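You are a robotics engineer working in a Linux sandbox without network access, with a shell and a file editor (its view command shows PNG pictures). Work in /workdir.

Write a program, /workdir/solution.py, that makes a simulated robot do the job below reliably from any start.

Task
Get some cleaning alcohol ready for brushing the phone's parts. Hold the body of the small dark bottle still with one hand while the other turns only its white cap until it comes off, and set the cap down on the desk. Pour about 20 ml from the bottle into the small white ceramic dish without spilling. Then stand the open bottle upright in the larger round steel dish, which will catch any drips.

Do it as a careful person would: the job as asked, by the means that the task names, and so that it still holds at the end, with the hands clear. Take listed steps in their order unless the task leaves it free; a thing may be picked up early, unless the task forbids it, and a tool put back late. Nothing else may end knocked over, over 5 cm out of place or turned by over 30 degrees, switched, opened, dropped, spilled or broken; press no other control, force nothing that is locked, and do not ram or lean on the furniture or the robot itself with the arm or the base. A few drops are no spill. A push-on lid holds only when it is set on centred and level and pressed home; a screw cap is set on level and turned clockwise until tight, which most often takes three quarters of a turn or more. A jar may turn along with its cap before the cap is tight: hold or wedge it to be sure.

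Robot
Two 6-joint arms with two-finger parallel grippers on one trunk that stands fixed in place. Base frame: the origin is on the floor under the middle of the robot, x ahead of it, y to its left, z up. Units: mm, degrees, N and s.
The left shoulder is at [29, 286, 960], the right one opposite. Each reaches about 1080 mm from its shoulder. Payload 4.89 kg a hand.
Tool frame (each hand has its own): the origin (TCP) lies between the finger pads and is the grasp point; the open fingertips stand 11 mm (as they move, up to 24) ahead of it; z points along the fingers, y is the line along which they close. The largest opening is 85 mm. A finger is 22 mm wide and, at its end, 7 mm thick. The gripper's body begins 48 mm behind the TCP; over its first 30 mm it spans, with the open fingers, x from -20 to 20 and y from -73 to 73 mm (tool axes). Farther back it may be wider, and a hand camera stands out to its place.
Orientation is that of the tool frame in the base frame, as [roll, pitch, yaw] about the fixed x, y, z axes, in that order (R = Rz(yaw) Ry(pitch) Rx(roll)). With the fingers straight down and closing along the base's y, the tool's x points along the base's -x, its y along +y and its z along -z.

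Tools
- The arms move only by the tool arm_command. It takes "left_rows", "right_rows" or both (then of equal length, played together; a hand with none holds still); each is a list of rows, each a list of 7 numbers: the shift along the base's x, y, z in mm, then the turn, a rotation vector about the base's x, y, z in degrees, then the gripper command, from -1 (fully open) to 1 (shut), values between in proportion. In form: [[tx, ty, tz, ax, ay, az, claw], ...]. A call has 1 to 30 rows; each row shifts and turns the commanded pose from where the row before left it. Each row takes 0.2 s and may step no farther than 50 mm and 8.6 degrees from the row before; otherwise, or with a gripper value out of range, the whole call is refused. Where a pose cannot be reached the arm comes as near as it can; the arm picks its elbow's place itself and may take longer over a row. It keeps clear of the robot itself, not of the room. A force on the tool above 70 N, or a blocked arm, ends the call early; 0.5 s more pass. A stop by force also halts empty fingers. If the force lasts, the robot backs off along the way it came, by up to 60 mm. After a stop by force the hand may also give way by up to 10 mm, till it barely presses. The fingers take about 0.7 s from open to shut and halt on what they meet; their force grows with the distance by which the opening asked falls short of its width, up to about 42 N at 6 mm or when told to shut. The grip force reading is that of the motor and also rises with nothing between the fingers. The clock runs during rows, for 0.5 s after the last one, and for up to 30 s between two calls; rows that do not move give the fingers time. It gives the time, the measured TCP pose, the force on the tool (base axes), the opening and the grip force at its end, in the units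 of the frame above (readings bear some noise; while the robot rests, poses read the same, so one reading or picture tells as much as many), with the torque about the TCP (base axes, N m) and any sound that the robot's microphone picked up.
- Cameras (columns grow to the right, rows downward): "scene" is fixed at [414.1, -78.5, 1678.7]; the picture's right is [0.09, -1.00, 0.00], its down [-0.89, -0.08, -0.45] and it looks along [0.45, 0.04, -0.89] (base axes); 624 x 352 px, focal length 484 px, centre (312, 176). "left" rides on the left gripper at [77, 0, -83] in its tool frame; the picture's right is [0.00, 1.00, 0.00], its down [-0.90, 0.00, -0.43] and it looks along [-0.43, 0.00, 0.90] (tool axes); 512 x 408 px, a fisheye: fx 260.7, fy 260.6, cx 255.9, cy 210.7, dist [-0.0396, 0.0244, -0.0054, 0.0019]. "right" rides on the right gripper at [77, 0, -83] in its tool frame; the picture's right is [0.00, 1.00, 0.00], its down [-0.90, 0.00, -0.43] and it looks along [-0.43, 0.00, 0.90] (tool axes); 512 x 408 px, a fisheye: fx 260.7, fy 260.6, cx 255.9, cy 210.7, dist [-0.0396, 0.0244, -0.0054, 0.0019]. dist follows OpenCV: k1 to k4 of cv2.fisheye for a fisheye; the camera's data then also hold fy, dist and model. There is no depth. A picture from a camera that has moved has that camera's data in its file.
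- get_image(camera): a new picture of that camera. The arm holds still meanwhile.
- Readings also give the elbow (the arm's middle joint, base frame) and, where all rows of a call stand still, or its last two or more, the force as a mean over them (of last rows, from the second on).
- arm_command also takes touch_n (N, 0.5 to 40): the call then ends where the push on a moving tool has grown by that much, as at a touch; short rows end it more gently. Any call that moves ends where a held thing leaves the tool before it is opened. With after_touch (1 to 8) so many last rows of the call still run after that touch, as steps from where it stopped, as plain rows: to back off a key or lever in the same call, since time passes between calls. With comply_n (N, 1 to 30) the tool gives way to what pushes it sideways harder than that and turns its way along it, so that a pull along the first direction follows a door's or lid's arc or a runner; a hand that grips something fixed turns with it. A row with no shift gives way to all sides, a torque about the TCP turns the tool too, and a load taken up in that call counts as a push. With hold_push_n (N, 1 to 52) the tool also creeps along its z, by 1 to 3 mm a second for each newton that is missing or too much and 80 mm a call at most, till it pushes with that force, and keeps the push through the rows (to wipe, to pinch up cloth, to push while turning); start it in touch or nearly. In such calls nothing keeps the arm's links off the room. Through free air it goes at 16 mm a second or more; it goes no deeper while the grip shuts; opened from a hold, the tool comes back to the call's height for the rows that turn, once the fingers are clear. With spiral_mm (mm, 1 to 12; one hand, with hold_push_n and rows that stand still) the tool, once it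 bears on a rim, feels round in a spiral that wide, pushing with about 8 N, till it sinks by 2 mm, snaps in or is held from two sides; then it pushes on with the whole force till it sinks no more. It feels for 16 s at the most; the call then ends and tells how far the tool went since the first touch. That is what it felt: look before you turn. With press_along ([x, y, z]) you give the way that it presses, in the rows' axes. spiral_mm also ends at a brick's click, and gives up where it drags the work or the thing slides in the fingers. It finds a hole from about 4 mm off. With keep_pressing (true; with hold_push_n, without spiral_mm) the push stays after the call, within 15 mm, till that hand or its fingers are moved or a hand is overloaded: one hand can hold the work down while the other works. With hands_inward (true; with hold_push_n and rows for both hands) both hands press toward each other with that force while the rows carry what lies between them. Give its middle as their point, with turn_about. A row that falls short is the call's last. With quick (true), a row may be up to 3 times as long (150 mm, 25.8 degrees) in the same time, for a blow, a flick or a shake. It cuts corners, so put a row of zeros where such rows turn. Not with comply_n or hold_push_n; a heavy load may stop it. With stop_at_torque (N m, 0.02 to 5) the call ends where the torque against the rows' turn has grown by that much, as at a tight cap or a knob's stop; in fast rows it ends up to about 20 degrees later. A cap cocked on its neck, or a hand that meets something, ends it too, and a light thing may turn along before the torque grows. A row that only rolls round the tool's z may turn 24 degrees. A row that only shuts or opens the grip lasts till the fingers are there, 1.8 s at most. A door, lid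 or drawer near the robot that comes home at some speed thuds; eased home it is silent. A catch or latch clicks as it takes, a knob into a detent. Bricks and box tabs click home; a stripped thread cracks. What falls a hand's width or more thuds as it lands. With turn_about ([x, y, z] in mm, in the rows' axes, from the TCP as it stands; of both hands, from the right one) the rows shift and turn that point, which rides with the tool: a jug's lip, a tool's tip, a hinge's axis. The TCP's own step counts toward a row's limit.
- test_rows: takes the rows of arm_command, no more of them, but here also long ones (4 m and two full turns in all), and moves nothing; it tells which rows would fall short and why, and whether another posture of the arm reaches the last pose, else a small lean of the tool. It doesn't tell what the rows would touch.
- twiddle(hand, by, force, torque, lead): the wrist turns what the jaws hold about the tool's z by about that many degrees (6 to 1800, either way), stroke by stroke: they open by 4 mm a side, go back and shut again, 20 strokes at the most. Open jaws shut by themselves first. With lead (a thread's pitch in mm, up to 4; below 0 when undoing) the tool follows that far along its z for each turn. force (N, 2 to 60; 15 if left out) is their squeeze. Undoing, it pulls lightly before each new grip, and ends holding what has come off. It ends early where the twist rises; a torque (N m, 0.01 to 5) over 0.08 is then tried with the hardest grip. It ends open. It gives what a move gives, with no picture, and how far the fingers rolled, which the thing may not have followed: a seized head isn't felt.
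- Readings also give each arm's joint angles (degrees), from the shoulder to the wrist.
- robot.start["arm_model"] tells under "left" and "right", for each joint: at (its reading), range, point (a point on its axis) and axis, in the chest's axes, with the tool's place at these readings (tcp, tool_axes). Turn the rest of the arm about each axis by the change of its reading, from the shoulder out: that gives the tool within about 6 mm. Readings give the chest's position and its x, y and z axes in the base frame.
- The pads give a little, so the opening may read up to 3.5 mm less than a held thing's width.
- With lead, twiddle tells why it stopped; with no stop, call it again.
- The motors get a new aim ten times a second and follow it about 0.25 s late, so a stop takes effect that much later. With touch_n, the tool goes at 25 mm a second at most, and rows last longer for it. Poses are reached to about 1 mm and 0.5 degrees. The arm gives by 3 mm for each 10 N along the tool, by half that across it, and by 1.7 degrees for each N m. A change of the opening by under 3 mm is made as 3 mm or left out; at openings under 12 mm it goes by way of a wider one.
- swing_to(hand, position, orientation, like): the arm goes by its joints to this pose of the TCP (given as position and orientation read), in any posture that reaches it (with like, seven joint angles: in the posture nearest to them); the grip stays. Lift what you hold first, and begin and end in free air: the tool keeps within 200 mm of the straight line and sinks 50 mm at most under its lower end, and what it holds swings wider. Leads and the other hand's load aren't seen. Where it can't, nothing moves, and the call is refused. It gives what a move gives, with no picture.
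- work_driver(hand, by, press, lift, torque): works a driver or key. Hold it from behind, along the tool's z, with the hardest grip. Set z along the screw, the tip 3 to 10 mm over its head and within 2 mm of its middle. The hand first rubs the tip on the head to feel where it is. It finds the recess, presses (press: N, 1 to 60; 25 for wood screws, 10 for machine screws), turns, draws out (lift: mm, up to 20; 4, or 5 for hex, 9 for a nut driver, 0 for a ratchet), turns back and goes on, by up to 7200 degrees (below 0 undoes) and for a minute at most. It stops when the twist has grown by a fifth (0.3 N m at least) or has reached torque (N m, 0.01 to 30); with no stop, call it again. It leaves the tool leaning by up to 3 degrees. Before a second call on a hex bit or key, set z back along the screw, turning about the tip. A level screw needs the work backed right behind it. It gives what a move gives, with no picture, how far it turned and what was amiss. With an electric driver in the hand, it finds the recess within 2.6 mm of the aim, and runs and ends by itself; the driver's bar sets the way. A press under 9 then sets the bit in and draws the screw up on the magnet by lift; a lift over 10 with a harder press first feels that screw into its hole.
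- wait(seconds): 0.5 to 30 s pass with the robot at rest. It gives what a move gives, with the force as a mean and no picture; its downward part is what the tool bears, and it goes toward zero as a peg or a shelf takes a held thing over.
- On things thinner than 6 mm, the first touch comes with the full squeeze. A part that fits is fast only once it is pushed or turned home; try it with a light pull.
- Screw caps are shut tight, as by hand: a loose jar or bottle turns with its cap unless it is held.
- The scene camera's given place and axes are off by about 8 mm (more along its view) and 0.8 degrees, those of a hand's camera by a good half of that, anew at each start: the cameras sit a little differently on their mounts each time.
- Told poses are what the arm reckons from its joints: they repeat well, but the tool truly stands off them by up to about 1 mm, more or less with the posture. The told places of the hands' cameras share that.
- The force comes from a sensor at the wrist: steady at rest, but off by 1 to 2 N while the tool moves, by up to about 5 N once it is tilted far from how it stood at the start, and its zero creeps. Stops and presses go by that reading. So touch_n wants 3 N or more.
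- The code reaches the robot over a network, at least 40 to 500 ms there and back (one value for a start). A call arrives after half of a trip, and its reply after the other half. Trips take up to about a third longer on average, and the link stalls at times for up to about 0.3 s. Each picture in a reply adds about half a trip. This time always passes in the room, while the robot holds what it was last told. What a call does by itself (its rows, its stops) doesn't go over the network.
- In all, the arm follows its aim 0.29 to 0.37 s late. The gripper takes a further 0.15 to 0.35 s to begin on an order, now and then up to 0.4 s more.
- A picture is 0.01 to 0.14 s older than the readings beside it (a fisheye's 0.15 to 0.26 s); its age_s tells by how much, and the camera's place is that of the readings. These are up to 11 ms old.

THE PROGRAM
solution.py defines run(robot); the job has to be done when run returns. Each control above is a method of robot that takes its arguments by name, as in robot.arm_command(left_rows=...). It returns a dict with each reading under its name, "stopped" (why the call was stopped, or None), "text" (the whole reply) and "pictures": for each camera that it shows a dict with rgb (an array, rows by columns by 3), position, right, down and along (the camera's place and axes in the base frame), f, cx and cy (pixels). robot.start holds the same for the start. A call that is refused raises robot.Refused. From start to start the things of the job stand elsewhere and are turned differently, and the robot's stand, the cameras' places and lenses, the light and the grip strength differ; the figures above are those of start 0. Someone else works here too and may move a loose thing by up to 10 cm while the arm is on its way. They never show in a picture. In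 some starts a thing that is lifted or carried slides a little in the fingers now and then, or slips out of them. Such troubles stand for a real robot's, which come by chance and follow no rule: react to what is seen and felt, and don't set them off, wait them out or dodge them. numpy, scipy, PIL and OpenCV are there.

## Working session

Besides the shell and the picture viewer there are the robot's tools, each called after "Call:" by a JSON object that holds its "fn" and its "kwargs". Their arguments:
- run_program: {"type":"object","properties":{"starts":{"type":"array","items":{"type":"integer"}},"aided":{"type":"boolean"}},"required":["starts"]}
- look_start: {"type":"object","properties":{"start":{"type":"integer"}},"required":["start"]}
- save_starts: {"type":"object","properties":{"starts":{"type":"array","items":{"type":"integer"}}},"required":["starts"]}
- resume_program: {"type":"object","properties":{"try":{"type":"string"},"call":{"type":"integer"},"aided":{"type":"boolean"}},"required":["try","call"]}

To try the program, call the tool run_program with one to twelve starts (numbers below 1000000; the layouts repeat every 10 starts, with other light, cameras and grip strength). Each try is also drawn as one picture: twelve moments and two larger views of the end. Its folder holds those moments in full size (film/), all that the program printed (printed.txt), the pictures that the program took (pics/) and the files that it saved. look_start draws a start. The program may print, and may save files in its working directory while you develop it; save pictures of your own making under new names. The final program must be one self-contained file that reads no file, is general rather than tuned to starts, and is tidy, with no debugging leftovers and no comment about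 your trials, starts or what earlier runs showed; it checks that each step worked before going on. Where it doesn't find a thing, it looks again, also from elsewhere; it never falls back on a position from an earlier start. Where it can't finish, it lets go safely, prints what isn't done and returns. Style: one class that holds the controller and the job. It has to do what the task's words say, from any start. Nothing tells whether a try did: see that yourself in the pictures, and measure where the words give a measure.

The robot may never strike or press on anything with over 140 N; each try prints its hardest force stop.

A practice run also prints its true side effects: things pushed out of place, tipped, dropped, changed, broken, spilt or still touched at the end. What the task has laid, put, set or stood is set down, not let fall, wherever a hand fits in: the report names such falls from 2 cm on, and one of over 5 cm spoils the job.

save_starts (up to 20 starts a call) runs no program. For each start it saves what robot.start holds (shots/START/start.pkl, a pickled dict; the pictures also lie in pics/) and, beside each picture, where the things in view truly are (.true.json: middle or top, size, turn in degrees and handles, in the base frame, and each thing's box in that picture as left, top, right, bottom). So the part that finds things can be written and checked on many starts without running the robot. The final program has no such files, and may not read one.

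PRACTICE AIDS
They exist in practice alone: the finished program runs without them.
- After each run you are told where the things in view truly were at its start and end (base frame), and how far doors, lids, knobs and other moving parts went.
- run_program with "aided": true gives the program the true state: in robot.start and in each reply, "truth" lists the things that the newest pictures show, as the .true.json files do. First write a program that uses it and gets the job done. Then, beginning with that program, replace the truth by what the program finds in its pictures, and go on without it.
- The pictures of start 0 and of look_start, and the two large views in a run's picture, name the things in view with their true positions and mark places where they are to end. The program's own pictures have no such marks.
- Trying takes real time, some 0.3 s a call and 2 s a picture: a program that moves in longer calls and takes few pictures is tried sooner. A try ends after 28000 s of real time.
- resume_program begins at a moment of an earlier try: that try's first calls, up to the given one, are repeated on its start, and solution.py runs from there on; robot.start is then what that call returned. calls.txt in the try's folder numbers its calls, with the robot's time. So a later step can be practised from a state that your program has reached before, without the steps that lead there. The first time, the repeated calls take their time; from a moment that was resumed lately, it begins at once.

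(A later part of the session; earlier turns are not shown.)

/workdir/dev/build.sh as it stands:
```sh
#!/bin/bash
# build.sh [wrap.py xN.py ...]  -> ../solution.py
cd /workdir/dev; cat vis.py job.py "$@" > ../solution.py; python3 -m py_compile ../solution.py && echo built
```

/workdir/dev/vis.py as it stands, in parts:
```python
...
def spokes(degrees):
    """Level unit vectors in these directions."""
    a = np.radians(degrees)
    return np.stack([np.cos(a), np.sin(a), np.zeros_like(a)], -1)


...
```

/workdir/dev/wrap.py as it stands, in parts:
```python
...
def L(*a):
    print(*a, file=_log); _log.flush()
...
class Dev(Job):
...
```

Call:
{"fn": "run_program", "kwargs": {"starts": [110,111,113,114,115,116,117,118], "aided": true}}

```text
start 110: the program ran to its end; ended at 235 s after 154 calls; force stops 0; side effects: none; picture: runs/017_start110/film.png
truly, at the start (base frame, mm): alcohol bottle middle [841.0, -53.0, 806.0], turned 113.0 degrees; small wash dish middle [782.0, -264.0, 765.0], turned -15.0 degrees; steel parts dish middle [825.0, 181.0, 771.0], turned 18.0 degrees; bottle cap middle [841.0, -53.0, 857.0], turned 113.0 degrees
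truly, at the end (base frame, mm): alcohol bottle middle [813.0, 168.0, 820.0], turned 126.0 degrees; small wash dish middle [782.0, -264.0, 765.0], turned -15.0 degrees; steel parts dish middle [825.0, 181.0, 771.0], turned 18.0 degrees; new phone battery middle [850.0, -650.0, 753.0], turned -78.0 degrees
truly, parts that move: curved tweezers leg turns from 0 (shut) to 6 (open) degrees: -0 at the start, -0 to -0 on the way, -0 at the end; screwdriver swivel turns from 0 (shut) to 360 (open) degrees: 0 at the start, 0 to 0 on the way, 0 at the end; long volume key slides from 0 (shut) to 1 (open) mm: -0 at the start, -0 to -0 on the way, -0 at the end; phone power key slides from 0 (shut) to 1 (open) mm: -0 at the start, -0 to -0 on the way, -0 at the end; charger switch slides from 0 (shut) to 14 (open) mm: 0 at the start, 0 to 0 on the way, 0 at the end; straight tweezers leg turns from 0 (shut) to 8 (open) degrees: -0 at the start, -0 to -0 on the way, -0 at the end
Done: taking the cap off
Trouble in setting the cap down: injected drop
The dropped cap lies on the desk, beyond the left arm, and is left there.
Done: setting the cap down
The level has sunk by 19.4 ml.
Done: pouring 20 ml into the ceramic dish
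Done: standing the bottle in the steel dish

start 111: the program ran to its end; ended at 285 s after 190 calls; force stops 0; side effects: none; picture: runs/017_start111/film.png
truly, at the start (base frame, mm): alcohol bottle middle [860.0, -130.0, 806.0], turned 110.0 degrees; small wash dish middle [839.0, -331.0, 765.0], turned -82.0 degrees; steel parts dish middle [879.0, 324.0, 771.0], turned -174.0 degrees; bottle cap middle [860.0, -130.0, 857.0], turned 110.0 degrees
truly, at the end (base frame, mm): alcohol bottle middle [870.0, 327.0, 820.0], turned 136.0 degrees; small wash dish middle [839.0, -331.0, 765.0], turned -82.0 degrees; steel parts dish middle [879.0, 324.0, 771.0], turned -174.0 degrees
truly, parts that move: curved tweezers leg turns from 0 (shut) to 6 (open) degrees: -0 at the start, -0 to -0 on the way, -0 at the end; screwdriver swivel turns from 0 (shut) to 360 (open) degrees: 0 at the start, 0 to 0 on the way, 0 at the end; charger switch slides from 0 (shut) to 14 (open) mm: 0 at the start, 0 to 0 on the way, 0 at the end; straight tweezers leg turns from 0 (shut) to 8 (open) degrees: -0 at the start, -0 to -0 on the way, -0 at the end; long volume key slides from 0 (shut) to 1 (open) mm: -0 at the start, -0 to -0 on the way, -0 at the end; phone power key slides from 0 (shut) to 1 (open) mm: -0 at the start, -0 to -0 on the way, -0 at the end
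Done: taking the cap off
Trouble in setting the cap down: injected drop
The dropped cap lies on the desk, beyond the left arm, and is left there.
Done: setting the cap down
The level has sunk by 21.4 ml.
Done: pouring 20 ml into the ceramic dish
Done: standing the bottle in the steel dish

start 113: the program ran to its end; ended at 347 s after 163 calls; force stops 0; side effects: none; picture: runs/017_start113/film.png
truly, at the start (base frame, mm): alcohol bottle middle [841.0, -153.0, 806.0], turned -39.0 degrees; small wash dish middle [858.0, -343.0, 765.0], turned 96.0 degrees; steel parts dish middle [871.0, 64.0, 771.0], turned 112.0 degrees; bottle cap middle [841.0, -153.0, 857.0], turned -39.0 degrees
truly, at the end (base frame, mm): alcohol bottle middle [858.0, 61.0, 820.0], turned -27.0 degrees; small wash dish middle [858.0, -343.0, 765.0], turned 96.0 degrees; steel parts dish middle [871.0, 64.0, 771.0], turned 112.0 degrees; bottle cap middle [866.0, 193.0, 759.0], turned -155.0 degrees
truly, parts that move: curved tweezers leg turns from 0 (shut) to 6 (open) degrees: -0 at the start, -0 to -0 on the way, -0 at the end; screwdriver swivel turns from 0 (shut) to 360 (open) degrees: 0 at the start, 0 to 0 on the way, 0 at the end; straight tweezers leg turns from 0 (shut) to 8 (open) degrees: -0 at the start, -0 to -0 on the way, -0 at the end; long volume key slides from 0 (shut) to 1 (open) mm: -0 at the start, -0 to -0 on the way, -0 at the end; phone power key slides from 0 (shut) to 1 (open) mm: -0 at the start, -0 to -0 on the way, -0 at the end; charger switch slides from 0 (shut) to 14 (open) mm: 0 at the start, 0 to 0 on the way, 0 at the end; broad tweezers leg turns from 0 (shut) to 4 (open) degrees: -0 at the start, -0 to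 -0 on the way, -0 at the end
Done: taking the cap off
Trouble in setting the cap down: injected drop
Done: setting the cap down
The level has sunk by 19.2 ml.
Done: pouring 20 ml into the ceramic dish
Done: standing the bottle in the steel dish

start 114: the program ran to its end; ended at 285 s after 166 calls; force stops 0; side effects: alcohol bottle/cap on the floor; picture: runs/017_start114/film.png
truly, at the start (base frame, mm): alcohol bottle middle [818.0, -46.0, 806.0], turned -2.0 degrees; small wash dish middle [837.0, -354.0, 765.0], turned 84.0 degrees; steel parts dish middle [810.0, 191.0, 771.0], turned -72.0 degrees; bottle cap middle [818.0, -46.0, 857.0], turned -2.0 degrees
truly, at the end (base frame, mm): alcohol bottle middle [804.0, 184.0, 820.0], turned 11.0 degrees; small wash dish middle [837.0, -354.0, 765.0], turned 84.0 degrees; steel parts dish middle [810.0, 191.0, 771.0], turned -72.0 degrees; new phone battery middle [850.0, -600.0, 753.0], turned -78.0 degrees
truly, parts that move: curved tweezers leg turns from 0 (shut) to 6 (open) degrees: -0 at the start, -0 to -0 on the way, -0 at the end; screwdriver swivel turns from 0 (shut) to 360 (open) degrees: 0 at the start, 0 to 0 on the way, 0 at the end; charger switch slides from 0 (shut) to 14 (open) mm: 0 at the start, 0 to 0 on the way, 0 at the end; long volume key slides from 0 (shut) to 1 (open) mm: -0 at the start, -0 to -0 on the way, -0 at the end; straight tweezers leg turns from 0 (shut) to 8 (open) degrees: -0 at the start, -0 to -0 on the way, -0 at the end; phone power key slides from 0 (shut) to 1 (open) mm: -0 at the start, -0 to -0 on the way, -0 at the end; broad tweezers leg turns from 0 (shut) to 4 (open) degrees: -0 at the start, -0 to -0 on the way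, -0 at the end
Done: taking the cap off
Trouble in setting the cap down: injected drop
Trouble in setting the cap down: the dropped cap is not to be seen
Trouble in setting the cap down: the dropped cap is not to be seen
Not done: setting the cap down
The level has sunk by 20.5 ml.
Done: pouring 20 ml into the ceramic dish
Done: standing the bottle in the steel dish

start 115: the program ran to its end; ended at 321 s after 183 calls; force stops 0; side effects: none; picture: runs/017_start115/film.png
truly, at the start (base frame, mm): alcohol bottle middle [820.0, 22.0, 806.0], turned -78.0 degrees; small wash dish middle [751.0, -277.0, 765.0], turned 71.0 degrees; steel parts dish middle [776.0, 228.0, 771.0], turned 84.0 degrees; bottle cap middle [820.0, 22.0, 857.0], turned -78.0 degrees
truly, at the end (base frame, mm): alcohol bottle middle [768.0, 218.0, 820.0], turned -63.0 degrees; small wash dish middle [751.0, -277.0, 765.0], turned 71.0 degrees; steel parts dish middle [776.0, 228.0, 771.0], turned 84.0 degrees; bottle cap middle [758.0, 103.0, 762.0], turned 151.0 degrees; curved tweezers middle [921.0, -380.0, 758.0], turned 138.0 degrees; curved tweezers leg middle [930.0, -379.0, 756.0], turned to -0.0 degrees (shut 0.0, open 6.0); customer phone middle [810.0, 660.0, 754.0], turned -78.0 degrees; metal spudger middle [931.0, -330.0, 754.0], turned -158.0 degrees; blue double brush middle [938.0, -303.0, 759.0], turned -63.0 degrees
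truly, parts that move: curved tweezers leg turns from 0 (shut) to 6 (open) degrees: -0 at the start, -0 to -0 on the way, -0 at the end; charger switch slides from 0 (shut) to 14 (open) mm: 0 at the start, 0 to 0 on the way, 0 at the end; screwdriver swivel turns from 0 (shut) to 360 (open) degrees: 0 at the start, 0 to 0 on the way, 0 at the end; long volume key slides from 0 (shut) to 1 (open) mm: -0 at the start, -0 to -0 on the way, -0 at the end; phone power key slides from 0 (shut) to 1 (open) mm: -0 at the start, -0 to -0 on the way, -0 at the end; straight tweezers leg turns from 0 (shut) to 8 (open) degrees: -0 at the start, -0 to -0 on the way, -0 at the end
Done: taking the cap off
Trouble in setting the cap down: injected drop
Done: setting the cap down
The level has sunk by 21.0 ml.
Done: pouring 20 ml into the ceramic dish
Done: standing the bottle in the steel dish

start 116: the program ran to its end; ended at 323 s after 219 calls; force stops 0; side effects: none; picture: runs/017_start116/film.png
truly, at the start (base frame, mm): alcohol bottle middle [826.0, -62.0, 806.0], turned -102.0 degrees; small wash dish middle [796.0, -291.0, 765.0], turned -112.0 degrees; steel parts dish middle [774.0, 224.0, 771.0], turned 7.0 degrees; bottle cap middle [826.0, -62.0, 857.0], turned -102.0 degrees; curved tweezers middle [921.0, -330.0, 758.0], turned 138.0 degrees; curved tweezers leg middle [930.0, -329.0, 756.0], turned to -0.0 degrees (shut 0.0, open 6.0); metal spudger middle [931.0, -280.0, 754.0], turned -158.0 degrees; blue double brush middle [938.0, -253.0, 759.0], turned -63.0 degrees; charger switch middle [925.0, -499.0, 770.0], slid to 0.0 (shut 0.0, open 14.0); black board cover middle [904.0, 130.0, 752.0], turned 159.0 degrees
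truly, at the end (base frame, mm): alcohol bottle middle [764.0, 214.0, 820.0], turned -93.0 degrees; small wash dish middle [796.0, -291.0, 765.0], turned -112.0 degrees; steel parts dish middle [774.0, 224.0, 771.0], turned 7.0 degrees; new phone battery middle [800.0, -650.0, 753.0], turned -78.0 degrees; charger switch middle [925.0, -499.0, 770.0], slid to 0.0 (shut 0.0, open 14.0); curved tweezers middle [921.0, -330.0, 758.0], turned 138.0 degrees; curved tweezers leg middle [930.0, -330.0, 756.0], turned to -0.0 degrees (shut 0.0, open 6.0); metal spudger middle [931.0, -280.0, 754.0], turned -158.0 degrees
truly, parts that move: curved tweezers leg turns from 0 (shut) to 6 (open) degrees: -0 at the start, -0 to -0 on the way, -0 at the end; charger switch slides from 0 (shut) to 14 (open) mm: 0 at the start, 0 to 0 on the way, 0 at the end; screwdriver swivel turns from 0 (shut) to 360 (open) degrees: 0 at the start, 0 to 0 on the way, 0 at the end; phone power key slides from 0 (shut) to 1 (open) mm: -0 at the start, -0 to -0 on the way, -0 at the end; straight tweezers leg turns from 0 (shut) to 8 (open) degrees: -0 at the start, -0 to -0 on the way, -0 at the end; long volume key slides from 0 (shut) to 1 (open) mm: -0 at the start, -0 to -0 on the way, -0 at the end
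Done: taking the cap off
Trouble in setting the cap down: injected drop
Done: setting the cap down
The level has sunk by 18.9 ml.
Done: pouring 20 ml into the ceramic dish
Trouble in standing the bottle in the steel dish: the bottle has slid too far in the fingers
Done: standing the bottle in the steel dish

start 117: the program ran to its end; ended at 476 s after 245 calls; force stops 0; side effects: none; picture: runs/017_start117/film.png
truly, at the start (base frame, mm): alcohol bottle middle [902.0, 218.0, 806.0], turned 113.0 degrees; small wash dish middle [882.0, -239.0, 765.0], turned 100.0 degrees; steel parts dish middle [866.0, 340.0, 771.0], turned 82.0 degrees
truly, at the end (base frame, mm): alcohol bottle middle [856.0, 343.0, 820.0], turned 129.0 degrees; small wash dish middle [882.0, -239.0, 765.0], turned 100.0 degrees; steel parts dish middle [866.0, 340.0, 771.0], turned 82.0 degrees; bottle cap middle [857.0, 184.0, 759.0], turned 173.0 degrees
truly, parts that move: screwdriver swivel turns from 0 (shut) to 360 (open) degrees: 0 at the start, 0 to 0 on the way, 0 at the end; long volume key slides from 0 (shut) to 1 (open) mm: -0 at the start, -0 to -0 on the way, -0 at the end; phone power key slides from 0 (shut) to 1 (open) mm: -0 at the start, -0 to -0 on the way, -0 at the end; curved tweezers leg turns from 0 (shut) to 6 (open) degrees: -0 at the start, -0 to -0 on the way, -0 at the end; straight tweezers leg turns from 0 (shut) to 8 (open) degrees: -0 at the start, -0 to -0 on the way, -0 at the end; charger switch slides from 0 (shut) to 14 (open) mm: 0 at the start, 0 to 0 on the way, 0 at the end; broad tweezers leg turns from 0 (shut) to 4 (open) degrees: -0 at the start, -0 to -0 on the way, -0 at the end
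Trouble in taking the cap off: the bottle has slid too far in the fingers
Done: taking the cap off
Trouble in setting the cap down: injected drop
Done: setting the cap down
The level has sunk by 19.4 ml.
Done: pouring 20 ml into the ceramic dish
Done: standing the bottle in the steel dish

start 118: the program ran to its end; ended at 336 s after 199 calls; force stops 0; side effects: none; picture: runs/017_start118/film.png
truly, at the start (base frame, mm): alcohol bottle middle [770.0, 90.0, 806.0], turned -60.0 degrees; small wash dish middle [817.0, -170.0, 765.0], turned -164.0 degrees; steel parts dish middle [825.0, 283.0, 771.0], turned -104.0 degrees; bottle cap middle [770.0, 90.0, 857.0], turned -60.0 degrees
truly, at the end (base frame, mm): alcohol bottle middle [812.0, 286.0, 820.0], turned -54.0 degrees; small wash dish middle [817.0, -170.0, 765.0], turned -164.0 degrees; steel parts dish middle [825.0, 283.0, 771.0], turned -104.0 degrees; bottle cap middle [895.0, 398.0, 762.0], turned 149.0 degrees; new phone battery middle [850.0, -600.0, 753.0], turned -78.0 degrees
truly, parts that move: curved tweezers leg turns from 0 (shut) to 6 (open) degrees: -0 at the start, -0 to -0 on the way, -0 at the end; screwdriver swivel turns from 0 (shut) to 360 (open) degrees: 0 at the start, 0 to 0 on the way, 0 at the end; long volume key slides from 0 (shut) to 1 (open) mm: -0 at the start, -0 to -0 on the way, -0 at the end; phone power key slides from 0 (shut) to 1 (open) mm: -0 at the start, -0 to -0 on the way, -0 at the end; second right small parts cabinet drawer slides from 0 (shut) to 125 (open) mm: 0 at the start, 0 to 0 on the way, 0 at the end; bottom right small parts cabinet drawer slides from 0 (shut) to 125 (open) mm: 0 at the start, 0 to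 0 on the way, 0 at the end; third right small parts cabinet drawer slides from 0 (shut) to 125 (open) mm: 0 at the start, 0 to 0 on the way, 0 at the end; straight tweezers leg turns from 0 (shut) to 8 (open) degrees: -0 at the start, -0 to -0 on the way, -0 at the end
Done: taking the cap off
Trouble in setting the cap down: injected drop
Done: setting the cap down
The level has sunk by 21.0 ml.
Done: pouring 20 ml into the ceramic dish
Done: standing the bottle in the steel dish
```

```bash
cd /workdir/runs; for d in 017_*; do echo "== $d $(grep -E 'look v... right gauge' $d/log.txt | head -1 | sed 's/.*mount//')"; grep -E 'CAPSPOT|INJECT' $d/log.txt | cut -c1-175; grep LEVEL $d/log.txt | awk '{printf "%s %s n%s (2nd %s) | ", $2,$3,$5,$8; if (NR%3==0) print ""}'; grep -E '^(RUNOFF|DASH|MOVED)' $d/log.txt; done
```

```text
== 017_start110  [-6.   5.2  7.1]
INJECT DROP [787.6  67.  844.5]
   CAPSPOT [848.6  26. ] 0.818 err [7.6 0. ] {'name': 'bottle cap', 'centre': [841.0, 26.0, 759.0], 'size': [24.0, 24.0, 18.0], 'yaw': 170.0, 'tilt': 180, 'foot_top_z': [750.0
40.4 0.052 n39 (2nd 0.003) | 40.2 0.045 n37 (2nd 0.003) | 40.8 0.031 n21 (2nd 0.004) | 
17.4 0.073 n12 (2nd 0.002) | 17.2 0.060 n19 (2nd 0.003) | 17.0 0.041 n26 (2nd 0.004) | 
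RUNOFF so far 0.0 level 40.2 goal 16.2 tilt 92.3
== 017_start111  [-3.6  1.6  3.4]
INJECT DROP [832.2  31.  827.6]
   CAPSPOT [846.6  33. ] 0.835 err [-1.4  2. ] {'name': 'bottle cap', 'centre': [848.0, 31.0, 759.0], 'size': [24.0, 24.0, 18.0], 'yaw': -71.0, 'tilt': 0, 'foot_top_z': [750.0
46.4 0.052 n41 (2nd 0.003) | 46.8 0.036 n30 (2nd 0.003) | 48.2 0.027 n15 (2nd 0.006) | 
20.6 0.064 n17 (2nd 0.003) | 21.0 0.059 n24 (2nd 0.003) | 21.0 0.032 n28 (2nd 0.002) | 
RUNOFF so far 0.0 level 46.6 goal 22.6 tilt 89.7
== 017_start113  [ 5.8  0.  -3.6]
INJECT DROP [869.9 183.8 852.5]
   CAPSPOT [847.6 177. ] 0.790 err [-5.4  1. ] {'name': 'bottle cap', 'centre': [853.0, 176.0, 759.0], 'size': [24.0, 24.0, 18.0], 'yaw': 146.0, 'tilt': 0, 'foot_top_z': [750.
46.6 0.043 n41 (2nd 0.003) | 46.2 0.034 n32 (2nd 0.004) | 46.8 0.025 n16 (2nd 0.007) | 
23.6 0.052 n24 (2nd 0.004) | 23.6 0.046 n28 (2nd 0.003) | 23.0 0.028 n30 (2nd 0.006) | 
MOVED bottle cap [853.0, 176.0, 759.0] [848.0, 176.0, 759.0] call 70 t 170.1
MOVED bottle cap [848.0, 176.0, 759.0] [848.0, 176.0, 809.0] call 71 t 172.5
MOVED bottle cap [848.0, 176.0, 809.0] [866.0, 192.0, 809.0] call 72 t 175.5
MOVED bottle cap [866.0, 192.0, 809.0] [866.0, 193.0, 774.0] call 75 t 179.4
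MOVED bottle cap [866.0, 193.0, 774.0] [866.0, 193.0, 759.0] call 76 t 182.0
RUNOFF so far 0.0 level 46.4 goal 22.4 tilt 89.8
== 017_start114  [-6.3 -3.9 -1.1]
INJECT DROP [775.   66.  895.4]
   CAPSPOT [ 687.6 -409. ] 0.271 err [ -85.4 -475. ] {'name': 'bottle cap', 'centre': [773.0, 66.0, 882.0], 'size': [24.0, 24.0, 18.0], 'yaw': 178.0, 'tilt': 6, 'foot_top_z': 
   CAPSPOT [ 729.6 -351. ] 0.208 err [ -43.4 -417. ] {'name': 'bottle cap', 'centre': [773.0, 66.0, 882.0], 'size': [24.0, 24.0, 18.0], 'yaw': 178.0, 'tilt': 6, 'foot_top_z': 
42.4 0.046 n37 (2nd 0.002) | 42.0 0.033 n36 (2nd 0.002) | 42.6 0.022 n16 (2nd 0.004) | 
58.8 0.003 n12 (2nd 0.002) | 19.0 0.018 n7 (2nd 0.001) | 17.4 0.022 n22 (2nd 0.003) | 
RUNOFF so far 0.0 level 42.2 goal 18.2 tilt 91.5
== 017_start115  [-7.5 -1.9 -2.2]
INJECT DROP [737.4 101.3 851.2]
   CAPSPOT [726.6 101. ] 0.750 err [-4.4 -4. ] {'name': 'bottle cap', 'centre': [731.0, 105.0, 762.0], 'size': [24.0, 24.0, 18.0], 'yaw': 69.0, 'tilt': 90, 'foot_top_z': [746.
39.0 0.053 n37 (2nd 0.001) | 38.8 0.039 n36 (2nd 0.002) | 39.4 0.025 n19 (2nd 0.004) | 
56.2 0.002 n19 (2nd 0.001) | 14.6 0.037 n9 (2nd 0.002) | 13.4 0.037 n20 (2nd 0.002) | 
MOVED bottle cap [731.0, 105.0, 762.0] [726.0, 103.0, 762.0] call 82 t 163.7
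MOVED bottle cap [726.0, 103.0, 762.0] [726.0, 103.0, 811.0] call 83 t 165.5
MOVED bottle cap [726.0, 103.0, 811.0] [758.0, 103.0, 811.0] call 84 t 168.0
MOVED bottle cap [758.0, 103.0, 811.0] [758.0, 103.0, 776.0] call 87 t 171.0
MOVED bottle cap [758.0, 103.0, 776.0] [758.0, 103.0, 762.0] call 88 t 173.2
RUNOFF so far 0.0 level 39.0 goal 15.0 tilt 92.7
== 017_start116  [ 0.9  0.1 -5.9]
INJECT DROP [778.3  46.2 823.9]
   CAPSPOT [772.6  44. ] 0.731 err [-6.4 -4. ] {'name': 'bottle cap', 'centre': [779.0, 48.0, 759.0], 'size': [24.0, 24.0, 18.0], 'yaw': 75.0, 'tilt': 0, 'foot_top_z': [750.0,
47.4 0.048 n41 (2nd 0.003) | 47.0 0.030 n29 (2nd 0.003) | 46.6 0.024 n16 (2nd 0.006) | 
24.8 0.056 n25 (2nd 0.002) | 25.2 0.050 n34 (2nd 0.019) | 24.0 0.035 n34 (2nd 0.017) | 
MOVED bottle cap [779.0, 48.0, 759.0] [772.0, 48.0, 759.0] call 91 t 155.0
MOVED bottle cap [772.0, 48.0, 759.0] [772.0, 48.0, 808.0] call 92 t 156.6
MOVED bottle cap [772.0, 48.0, 808.0] [771.0, 48.0, 774.0] call 93 t 157.7
MOVED bottle cap [771.0, 48.0, 774.0] [772.0, 48.0, 759.0] call 94 t 159.8
RUNOFF so far 0.0 level 47.4 goal 23.4 tilt 89.4
== 017_start117  [-2.3  5.5  8.3]
INJECT DROP [856.9 192.1 828.4]
   CAPSPOT [850.6 181. ] 0.742 err [-5.4 -9. ] {'name': 'bottle cap', 'centre': [856.0, 190.0, 759.0], 'size': [24.0, 24.0, 18.0], 'yaw': 111.0, 'tilt': 0, 'foot_top_z': [750.
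44.6 0.056 n41 (2nd 0.002) | 44.0 0.043 n39 (2nd 0.001) | 44.6 0.031 n18 (2nd 0.005) | 
21.6 0.062 n23 (2nd 0.002) | 21.2 0.064 n26 (2nd 0.002) | 20.4 0.037 n29 (2nd 0.002) | 
MOVED bottle cap [856.0, 190.0, 759.0] [851.0, 190.0, 759.0] call 119 t 251.6
MOVED bottle cap [851.0, 190.0, 759.0] [851.0, 190.0, 809.0] call 120 t 253.6
MOVED bottle cap [851.0, 190.0, 809.0] [857.0, 184.0, 810.0] call 121 t 256.3
MOVED bottle cap [857.0, 184.0, 809.0] [857.0, 184.0, 775.0] call 124 t 259.8
MOVED bottle cap [857.0, 184.0, 775.0] [857.0, 184.0, 759.0] call 125 t 262.4
RUNOFF so far 0.0 level 44.4 goal 20.4 tilt 90.6
== 017_start118  [ 3.5  0.4 -0.6]
INJECT DROP [924.7 400.  821.1]
   CAPSPOT [869.6 435. ] 0.765 err [18.6 10. ] {'name': 'bottle cap', 'centre': [851.0, 425.0, 762.0], 'size': [24.0, 24.0, 18.0], 'yaw': 75.0, 'tilt': 90, 'foot_top_z': [746.
48.2 0.057 n41 (2nd 0.013) | 48.0 0.041 n28 (2nd 0.005) | 48.2 0.027 n16 (2nd 0.011) | 
27.6 0.074 n30 (2nd 0.003) | 27.2 0.058 n32 (2nd 0.002) | 27.2 0.031 n32 (2nd 0.003) | 
23.0 0.071 n26 (2nd 0.007) | 22.8 0.060 n28 (2nd 0.003) | 22.6 0.037 n30 (2nd 0.004) | 
MOVED bottle cap [851.0, 425.0, 761.0] [869.0, 420.0, 762.0] call 58 t 126.0
MOVED bottle cap [869.0, 420.0, 762.0] [870.0, 418.0, 802.0] call 59 t 127.8
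MOVED bottle cap [870.0, 418.0, 802.0] [895.0, 398.0, 802.0] call 60 t 130.2
MOVED bottle cap [895.0, 398.0, 803.0] [895.0, 398.0, 768.0] call 63 t 132.8
MOVED bottle cap [895.0, 398.0, 768.0] [895.0, 398.0, 762.0] call 64 t 134.4
RUNOFF so far 0.0 level 48.2 goal 24.2 tilt 89.1
DASH so far 17.4 level 27.4
```

```bash
cd /workdir/dev; cat > x4.py <<'E'
# pretend nudges: shift believed places
def _shift(s, thing, lo=50, hi=100):
    rng = np.random.default_rng(int(s.now['time'] * 1000) + len(thing)); d = spokes(rng.uniform(0, 360)) * rng.uniform(lo, hi)
    if thing == 'bottle': d[0] *= 0.6
    s.place[thing] = s.place[thing] + d; L('NUDGE', thing, d[:2])
_sv, _ca = Dev.survey, Dev.carry
def _survey(s):
    _sv(s)
    if not hasattr(s, 'late'):
        s.late = set(['ceramic', 'steel']) if int(s.now['time'] * 1000) % 2 else set()
        for t in ('bottle', 'ceramic', 'steel'):
            if t not in s.late: _shift(s, t)
def _carry(s, goal, watch=None):
    if watch in s.late:
        s.late.discard(watch); _ca(s, goal, watch); _shift(s, watch, 30, 70); return _ca(s, goal) if False else None
    return _ca(s, goal, watch)
Dev.survey, Dev.carry = _survey, _carry
E
./build.sh wrap.py x4.py
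```

```text
built
```

Call:
{"fn": "run_program", "kwargs": {"starts": [120,121,122,123,124,125,126,129], "aided": true}}

```text
start 120: the program ran to its end; ended at 204 s after 126 calls; force stops 0; side effects: none; picture: runs/018_start120/film.png
truly, at the start (base frame, mm): alcohol bottle middle [841.0, -53.0, 806.0], turned 113.0 degrees; small wash dish middle [782.0, -264.0, 765.0], turned -15.0 degrees; steel parts dish middle [825.0, 181.0, 771.0], turned 18.0 degrees; bottle cap middle [841.0, -53.0, 857.0], turned 113.0 degrees
truly, at the end (base frame, mm): alcohol bottle middle [818.0, 174.0, 820.0], turned 113.0 degrees; small wash dish middle [782.0, -264.0, 765.0], turned -15.0 degrees; steel parts dish middle [825.0, 181.0, 771.0], turned 18.0 degrees; new phone battery middle [850.0, -650.0, 753.0], turned -78.0 degrees
truly, parts that move: curved tweezers leg turns from 0 (shut) to 6 (open) degrees: -0 at the start, -0 to -0 on the way, -0 at the end; screwdriver swivel turns from 0 (shut) to 360 (open) degrees: 0 at the start, 0 to 0 on the way, 0 at the end; charger switch slides from 0 (shut) to 14 (open) mm: 0 at the start, 0 to 0 on the way, 0 at the end; long volume key slides from 0 (shut) to 1 (open) mm: -0 at the start, -0 to -0 on the way, -0 at the end; straight tweezers leg turns from 0 (shut) to 8 (open) degrees: -0 at the start, -0 to -0 on the way, -0 at the end; phone power key slides from 0 (shut) to 1 (open) mm: -0 at the start, -0 to -0 on the way, -0 at the end
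Done: taking the cap off
Done: setting the cap down
The level has sunk by 21.0 ml.
Done: pouring 20 ml into the ceramic dish
Done: standing the bottle in the steel dish

start 121: the program ran to its end; ended at 268 s after 154 calls; force stops 0; side effects: none; picture: runs/018_start121/film.png
truly, at the start (base frame, mm): alcohol bottle middle [860.0, -130.0, 806.0], turned 110.0 degrees; small wash dish middle [839.0, -331.0, 765.0], turned -82.0 degrees; steel parts dish middle [879.0, 324.0, 771.0], turned -174.0 degrees; bottle cap middle [860.0, -130.0, 857.0], turned 110.0 degrees; black board cover middle [1004.0, 180.0, 752.0], turned 159.0 degrees; speaker module middle [1021.0, 215.0, 757.0], turned 26.0 degrees; old phone battery middle [1020.0, 250.0, 753.0], turned -16.0 degrees
truly, at the end (base frame, mm): alcohol bottle middle [869.0, 324.0, 820.0], turned 123.0 degrees; small wash dish middle [839.0, -331.0, 765.0], turned -82.0 degrees; steel parts dish middle [879.0, 324.0, 771.0], turned -174.0 degrees
truly, parts that move: curved tweezers leg turns from 0 (shut) to 6 (open) degrees: -0 at the start, -0 to -0 on the way, -0 at the end; charger switch slides from 0 (shut) to 14 (open) mm: 0 at the start, 0 to 0 on the way, 0 at the end; straight tweezers leg turns from 0 (shut) to 8 (open) degrees: -0 at the start, -0 to -0 on the way, -0 at the end; screwdriver swivel turns from 0 (shut) to 360 (open) degrees: 0 at the start, 0 to 0 on the way, 0 at the end; long volume key slides from 0 (shut) to 1 (open) mm: -0 at the start, -0 to -0 on the way, -0 at the end; phone power key slides from 0 (shut) to 1 (open) mm: -0 at the start, -0 to -0 on the way, -0 at the end; broad tweezers leg turns from 0 (shut) to 4 (open) degrees: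 -0 at the start, -0 to -0 on the way, -0 at the end
Done: taking the cap off
Done: setting the cap down
The level has sunk by 19.2 ml.
Done: pouring 20 ml into the ceramic dish
Done: standing the bottle in the steel dish

start 122: the program ran to its end; ended at 205 s after 129 calls; force stops 0; side effects: none; picture: runs/018_start122/film.png
truly, at the start (base frame, mm): alcohol bottle middle [762.0, -42.0, 806.0], turned -130.0 degrees; small wash dish middle [826.0, -213.0, 765.0], turned 60.0 degrees; steel parts dish middle [819.0, 242.0, 771.0], turned -75.0 degrees; bottle cap middle [762.0, -42.0, 857.0], turned -130.0 degrees
truly, at the end (base frame, mm): alcohol bottle middle [810.0, 237.0, 820.0], turned -122.0 degrees; small wash dish middle [826.0, -213.0, 765.0], turned 60.0 degrees; steel parts dish middle [819.0, 242.0, 771.0], turned -75.0 degrees; bottle cap middle [808.0, 116.0, 759.0], turned 49.0 degrees; new phone battery middle [850.0, -650.0, 753.0], turned -78.0 degrees
truly, parts that move: curved tweezers leg turns from 0 (shut) to 6 (open) degrees: -0 at the start, -0 to -0 on the way, -0 at the end; screwdriver swivel turns from 0 (shut) to 360 (open) degrees: 0 at the start, 0 to 0 on the way, 0 at the end; long volume key slides from 0 (shut) to 1 (open) mm: -0 at the start, -0 to -0 on the way, -0 at the end; phone power key slides from 0 (shut) to 1 (open) mm: -0 at the start, -0 to -0 on the way, -0 at the end
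Trouble in taking the cap off: the bottle is not where it was
Done: taking the cap off
Done: setting the cap down
The level has sunk by 20.2 ml.
Done: pouring 20 ml into the ceramic dish
Done: standing the bottle in the steel dish

start 123: the program ran to its end; ended at 201 s after 126 calls; force stops 0; side effects: none; picture: runs/018_start123/film.png
truly, at the start (base frame, mm): alcohol bottle middle [841.0, -153.0, 806.0], turned -39.0 degrees; small wash dish middle [858.0, -343.0, 765.0], turned 96.0 degrees; steel parts dish middle [871.0, 64.0, 771.0], turned 112.0 degrees; bottle cap middle [841.0, -153.0, 857.0], turned -39.0 degrees
truly, at the end (base frame, mm): alcohol bottle middle [862.0, 57.0, 820.0], turned -27.0 degrees; small wash dish middle [858.0, -343.0, 765.0], turned 96.0 degrees; steel parts dish middle [871.0, 64.0, 771.0], turned 112.0 degrees; bottle cap middle [868.0, 189.0, 759.0], turned 144.0 degrees
truly, parts that move: curved tweezers leg turns from 0 (shut) to 6 (open) degrees: -0 at the start, -0 to -0 on the way, -0 at the end; screwdriver swivel turns from 0 (shut) to 360 (open) degrees: 0 at the start, 0 to 0 on the way, 0 at the end; charger switch slides from 0 (shut) to 14 (open) mm: 0 at the start, 0 to 0 on the way, 0 at the end; long volume key slides from 0 (shut) to 1 (open) mm: -0 at the start, -0 to -0 on the way, -0 at the end; straight tweezers leg turns from 0 (shut) to 8 (open) degrees: -0 at the start, -0 to -0 on the way, -0 at the end; phone power key slides from 0 (shut) to 1 (open) mm: -0 at the start, -0 to -0 on the way, -0 at the end
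Done: taking the cap off
Done: setting the cap down
The level has sunk by 20.7 ml.
Done: pouring 20 ml into the ceramic dish
Done: standing the bottle in the steel dish

start 124: the program ran to its end; ended at 246 s after 157 calls; force stops 0; side effects: none; picture: runs/018_start124/film.png
truly, at the start (base frame, mm): alcohol bottle middle [818.0, -46.0, 806.0], turned -2.0 degrees; small wash dish middle [837.0, -354.0, 765.0], turned 84.0 degrees; steel parts dish middle [810.0, 191.0, 771.0], turned -72.0 degrees; bottle cap middle [818.0, -46.0, 857.0], turned -2.0 degrees
truly, at the end (base frame, mm): alcohol bottle middle [800.0, 187.0, 820.0], turned 52.0 degrees; small wash dish middle [837.0, -354.0, 765.0], turned 84.0 degrees; steel parts dish middle [810.0, 191.0, 771.0], turned -72.0 degrees; new phone battery middle [850.0, -600.0, 753.0], turned -78.0 degrees
truly, parts that move: curved tweezers leg turns from 0 (shut) to 6 (open) degrees: -0 at the start, -0 to -0 on the way, -0 at the end; charger switch slides from 0 (shut) to 14 (open) mm: 0 at the start, 0 to 0 on the way, 0 at the end; screwdriver swivel turns from 0 (shut) to 360 (open) degrees: 0 at the start, 0 to 0 on the way, 0 at the end; straight tweezers leg turns from 0 (shut) to 8 (open) degrees: -0 at the start, -0 to -0 on the way, -0 at the end; phone power key slides from 0 (shut) to 1 (open) mm: -0 at the start, -0 to -0 on the way, -0 at the end; long volume key slides from 0 (shut) to 1 (open) mm: -0 at the start, -0 to -0 on the way, -0 at the end; broad tweezers leg turns from 0 (shut) to 4 (open) degrees: -0 at the start, -0 to -0 on the way, -0 at the end
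Done: taking the cap off
Done: setting the cap down
The level has sunk by 19.2 ml.
Done: pouring 20 ml into the ceramic dish
Trouble in standing the bottle in the steel dish: the bottle has slid too far in the fingers
Done: standing the bottle in the steel dish

start 125: the program ran to its end; ended at 277 s after 154 calls; force stops 0; side effects: none; picture: runs/018_start125/film.png
truly, at the start (base frame, mm): alcohol bottle middle [820.0, 22.0, 806.0], turned -78.0 degrees; small wash dish middle [751.0, -277.0, 765.0], turned 71.0 degrees; steel parts dish middle [776.0, 228.0, 771.0], turned 84.0 degrees; bottle cap middle [820.0, 22.0, 857.0], turned -78.0 degrees; metal spudger middle [931.0, -330.0, 754.0], turned -158.0 degrees; blue double brush middle [938.0, -303.0, 759.0], turned -63.0 degrees; opened phone middle [912.0, -157.0, 753.0], turned -82.0 degrees; curved tweezers middle [921.0, -380.0, 758.0], turned 138.0 degrees; curved tweezers leg middle [930.0, -379.0, 756.0], turned to -0.0 degrees (shut 0.0, open 6.0)
truly, at the end (base frame, mm): alcohol bottle middle [770.0, 223.0, 820.0], turned -63.0 degrees; small wash dish middle [751.0, -277.0, 765.0], turned 71.0 degrees; steel parts dish middle [776.0, 228.0, 771.0], turned 84.0 degrees; bottle cap middle [739.0, 108.0, 759.0], turned 102.0 degrees; curved tweezers middle [921.0, -380.0, 758.0], turned 138.0 degrees; curved tweezers leg middle [930.0, -379.0, 756.0], turned to -0.0 degrees (shut 0.0, open 6.0); customer phone middle [810.0, 660.0, 754.0], turned -78.0 degrees; metal spudger middle [931.0, -330.0, 754.0], turned -158.0 degrees; charger switch middle [925.0, -549.0, 770.0], slid to 0.0 (shut 0.0, open 14.0); blue double brush middle [938.0, -303.0, 759.0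], turned -63.0 degrees
truly, parts that move: curved tweezers leg turns from 0 (shut) to 6 (open) degrees: -0 at the start, -0 to -0 on the way, -0 at the end; charger switch slides from 0 (shut) to 14 (open) mm: 0 at the start, 0 to 0 on the way, 0 at the end; screwdriver swivel turns from 0 (shut) to 360 (open) degrees: 0 at the start, 0 to 0 on the way, 0 at the end; long volume key slides from 0 (shut) to 1 (open) mm: -0 at the start, -0 to -0 on the way, -0 at the end; phone power key slides from 0 (shut) to 1 (open) mm: -0 at the start, -0 to -0 on the way, -0 at the end; straight tweezers leg turns from 0 (shut) to 8 (open) degrees: -0 at the start, -0 to -0 on the way, -0 at the end
Done: taking the cap off
Done: setting the cap down
Trouble in pouring 20 ml into the ceramic dish: the bottle has slid too far in the fingers
The level has sunk by 21.0 ml.
Done: pouring 20 ml into the ceramic dish
Done: standing the bottle in the steel dish

start 126: the program ran to its end; ended at 206 s after 121 calls; force stops 0; side effects: none; picture: runs/018_start126/film.png
truly, at the start (base frame, mm): alcohol bottle middle [826.0, -62.0, 806.0], turned -102.0 degrees; small wash dish middle [796.0, -291.0, 765.0], turned -112.0 degrees; steel parts dish middle [774.0, 224.0, 771.0], turned 7.0 degrees; bottle cap middle [826.0, -62.0, 857.0], turned -102.0 degrees
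truly, at the end (base frame, mm): alcohol bottle middle [764.0, 217.0, 820.0], turned -86.0 degrees; small wash dish middle [796.0, -291.0, 765.0], turned -112.0 degrees; steel parts dish middle [774.0, 224.0, 771.0], turned 7.0 degrees; new phone battery middle [800.0, -650.0, 753.0], turned -78.0 degrees; charger switch middle [925.0, -499.0, 770.0], slid to 0.0 (shut 0.0, open 14.0); curved tweezers middle [922.0, -330.0, 758.0], turned 138.0 degrees; curved tweezers leg middle [931.0, -329.0, 756.0], turned to -0.0 degrees (shut 0.0, open 6.0); metal spudger middle [931.0, -280.0, 754.0], turned -158.0 degrees
truly, parts that move: charger switch slides from 0 (shut) to 14 (open) mm: 0 at the start, 0 to 0 on the way, 0 at the end; curved tweezers leg turns from 0 (shut) to 6 (open) degrees: -0 at the start, -0 to -0 on the way, -0 at the end; screwdriver swivel turns from 0 (shut) to 360 (open) degrees: 0 at the start, 0 to 0 on the way, 0 at the end; straight tweezers leg turns from 0 (shut) to 8 (open) degrees: -0 at the start, -0 to -0 on the way, -0 at the end; phone power key slides from 0 (shut) to 1 (open) mm: -0 at the start, -0 to -0 on the way, -0 at the end; long volume key slides from 0 (shut) to 1 (open) mm: -0 at the start, -0 to -0 on the way, -0 at the end
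Done: taking the cap off
Done: setting the cap down
The level has sunk by 21.9 ml.
Done: pouring 20 ml into the ceramic dish
Done: standing the bottle in the steel dish

start 129: the program ran to its end; ended at 241 s after 158 calls; force stops 0; side effects: none; picture: runs/018_start129/film.png
truly, at the start (base frame, mm): alcohol bottle middle [843.0, 27.0, 806.0], turned -67.0 degrees; small wash dish middle [778.0, -215.0, 765.0], turned -108.0 degrees; steel parts dish middle [817.0, 234.0, 771.0], turned -93.0 degrees; bottle cap middle [843.0, 27.0, 857.0], turned -67.0 degrees; old phone battery middle [970.0, 150.0, 753.0], turned -16.0 degrees; speaker module middle [971.0, 115.0, 757.0], turned 26.0 degrees; metal spudger middle [981.0, -330.0, 754.0], turned -158.0 degrees; black board cover middle [954.0, 80.0, 752.0], turned 159.0 degrees; curved tweezers middle [971.0, -380.0, 758.0], turned 138.0 degrees; curved tweezers leg middle [980.0, -379.0, 756.0], turned to -0.0 degrees (shut 0.0, open 6.0); blue double brush middle [988.0, -303.0, 759.0], turned -63.0 degrees; opened phone middle [962.0, -157.0, 753.0], turned -82.0 degrees
truly, at the end (base frame, mm): alcohol bottle middle [807.0, 226.0, 820.0], turned -57.0 degrees; small wash dish middle [778.0, -215.0, 765.0], turned -108.0 degrees; steel parts dish middle [817.0, 234.0, 771.0], turned -93.0 degrees
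truly, parts that move: curved tweezers leg turns from 0 (shut) to 6 (open) degrees: -0 at the start, -0 to -0 on the way, -0 at the end; screwdriver swivel turns from 0 (shut) to 360 (open) degrees: 0 at the start, 0 to 0 on the way, 0 at the end; long volume key slides from 0 (shut) to 1 (open) mm: -0 at the start, -0 to -0 on the way, -0 at the end; phone power key slides from 0 (shut) to 1 (open) mm: -0 at the start, -0 to -0 on the way, -0 at the end
Done: taking the cap off
Trouble in setting the cap down: there is no free place for the cap
Done: setting the cap down
The level has sunk by 19.4 ml.
Done: pouring 20 ml into the ceramic dish
Done: standing the bottle in the steel dish
```

```bash
cd /workdir/runs; for d in 018_*; do echo "== $d $(grep NUDGE $d/log.txt | tr '\n' ' ')"; done; grep -n -E 'NUDGE|locate|fit |no free|lay_cap' 018_start129/log.txt | cut -c1-150 | head -50; grep -B1 -A8 NUDGE 018_start122/log.txt | cut -c1-150 | head -20
```

```text
== 018_start120 NUDGE bottle [-21.8 -69.4] NUDGE ceramic [-65.3 -60. ] NUDGE steel [-58.9 -66. ] 
== 018_start121 NUDGE bottle [-30.  -72.5] NUDGE ceramic [ -9.8 -52.6] NUDGE steel [-16.2  58.5] 
== 018_start122 NUDGE bottle [15.4 86.2] NUDGE ceramic [39.4 47.1] NUDGE steel [-96.8 -12.7] 
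== 018_start123 NUDGE bottle [ 42.1 -32.6] NUDGE ceramic [-5.  81.8] NUDGE steel [-48.9 -60.3] 
== 018_start124 NUDGE bottle [-11. -82.] NUDGE ceramic [-63.4  44.8] NUDGE steel [-7.4 76.9] 
== 018_start125 NUDGE bottle [ 22.7 -41.3] NUDGE ceramic [-73.4 -13.9] NUDGE steel [-25.9  69. ] 
== 018_start126 NUDGE bottle [ -9.3 -77.3] NUDGE ceramic [85.  33.1] NUDGE steel [-52.2  -2.1] 
== 018_start129 NUDGE bottle [-40.2 -13.4] NUDGE ceramic [-38.6  83.5] NUDGE steel [-36.6  59.9] 
10:   locate bottle 3 [841.2  28.5] 0.79 err [-1.8  1.5]
11:   locate ceramic 3 [ 777.8 -213.1] 0.68 err [-0.2  1.9]
12:   locate steel 3 [815.2 233.5] 0.65 err [-1.8 -0.5]
13:NUDGE bottle [-40.2 -13.4]
14:NUDGE ceramic [-38.6  83.5]
15:NUDGE steel [-36.6  59.9]
19:   fit bottle [805.4  12. ] 0.33 err [-37.6 -15. ]
20:   locate bottle 1 [842.2  27.6] 0.77 err [-0.8  0.6]
24:   fit bottle [842.5  27.2] 0.69 err [-0.5  0.2]
27:   fit bottle [843.4  26.9] 0.74 err [ 0.4 -0.1]
30:   fit bottle [843.8  26.6] 0.57 err [ 0.8 -0.4]
43:#38 t78 move/lay_cap arm_c l [820.5 149.9 930.9] [-180.    -0.2  150.1] F [-0.5  0.4  0.3] o 23.6 34.1 q [ 10  47   0  54 101  90 -20]  
45:   fit ceramic [ 737.3 -133.4] 0.13 err [-40.7  81.6]
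46:   locate ceramic 1 [ 658.4 -226.8] 0.16 err [-119.6  -11.8]
47:   fit steel [775.4 295.2] 0.17 err [-41.6  61.2]
48:   locate steel 1 [817.  228.9] 0.77 err [ 0.  -5.1]
51:    self.lay_cap()
53:  File "solution.py", line 954, in lay_cap
56:    raise RuntimeError(f'there is no free place for the {thing}')
57:RuntimeError: there is no free place for the cap
59:#41 t80 move/lay_cap arm_c l [820.5 149.8 931. ] [-180.    -0.2  150.2] F [-0.5  0.1  0.8] o 23.6 33.7 q [ 10  47   0  54 101  90 -20]  
63:   fit ceramic [ 739.2 -129.6] 0.00 err [-38.8  85.4]
64:   locate ceramic 1 None 0.00 
65:   fit steel [816.  234.5] 0.61 err [-1.   0.5]
69:   fit ceramic [ 739.2 -129.6] 0.00 err [-38.8  85.4]
70:   locate ceramic 1 None 0.00 
71:#48 t89 move/lay_cap arm_c l [820.3 109.  931.9] [-180.    -0.2  150.2] F [0.2 0.5 0.5] o 23.6 33.7 q [ 13  50   0  49  99  90 -17]  
73:   fit ceramic [ 737.7 -143.1] 0.11 err [-40.3  71.9]
74:   locate ceramic 1 [788.8 -11.2] 0.19 err [ 10.8 203.8]
75:   fit steel [817.4 228.2] 0.73 err [ 0.4 -5.8]
76:#51 t92 move/lay_cap arm_c l [821.  103.4 790.8] [-180.    -0.2  150.2] F [-0.4  0.4  0.4] o 23.6 33.8 q [ 13  57   0  57 114  90 -17]  
77:#52 t94 lower/lay_cap arm_c l [820.2 103.4 774.5] [-180.    -0.2  150.2] F [-0.6 -0.1  1. ] o 23.6 33.8 q [ 13  58   0  58 116  90 -17] stopped in 
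79:#53 t96 lay_cap/clear_left_hand arm_c l [820.2 103.4 774.5] [-180.    -0.2  150.2] F [-0.8 -0.1 -0.3] o 40.5 0.0 q [ 13  58   0  58 116  90 -17]  
97:   fit bottle [ 844.5 -110.8] 0.72 err [-0.5  0.2]
100:   fit bottle [ 845.2 -111.1] 0.78 err [ 0.2 -0.1]
103:   fit bottle [ 845.1 -111.6] 0.67 err [ 0.1 -0.6]
110:   fit ceramic [ 736.9 -127.6] 0.02 err [-41.1  87.4]
111:   locate ceramic 1 [684.4 -58.4] 0.17 err [-93.6 156.6]
115:   fit ceramic [ 740.9 -133.1] 0.07 err [-37.1  81.9]
116:   locate ceramic 1 [ 777.6 -212.6] 0.74 err [-0.4  2.4]
117:   fit steel [822.8 222.1] 0.01 err [  5.8 -11.9]
118:   locate steel 1 [868.5 110. ] 0.23 err [  51.5 -124. ]
122:   fit ceramic [ 777.9 -213.4] 0.69 err [-0.1  1.6]
123:   fit steel [817.4 228.2] 0.00 err [ 0.4 -5.8]
124:   locate steel 1 None 0.00 
177:   fit ceramic [ 779.6 -211.1] 0.06 err [1.6 3.9]
178:   locate ceramic 1 [ 876.2 -250.8] 0.14 err [ 98.2 -35.8]
179:   fit steel [812.6 234.8] 0.64 err [-4.4  0.8]
183:   fit ceramic [ 777.9 -213.4] 0.00 err [-0.1  1.6]
184:   locate ceramic 1 [ 839.5 -125.6] 0.12 err [61.5 89.4]
   locate steel 3 [817.4 242.4] 0.68 err [-1.6  0.4]
NUDGE bottle [15.4 86.2]
NUDGE ceramic [39.4 47.1]
NUDGE steel [-96.8 -12.7]
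#13 t22 grasp/take_bottle arm_c r [700.  110.4 990.1] [-179.6  -49.9   34.5] F [ 0.5 -1.  -0.3] o 85.2 0.0 q [ 29  46   0  48 -36 -85  -4]  
#14 t24 move/travel arm_c r [672.4 -21.6 863.7] [-179.4  -79.6   32.6] F [ 1.2 -1.3  0. ] o 85.2 0.0 q [ 17  35   0 106  40 -74  -3]  
 look v004 right take_bottle mount [ 4.2  2.1 -4.3]
   fit bottle [783.6  50.3] 0.29 err [21.6 92.3]
   locate bottle 1 [835.6 -31.2] 0.43 err [73.6 10.8]
LET GO Traceback (most recent call last):
  File "solution.py", line 873, in open_bottle
    self.take_bottle('right')
```

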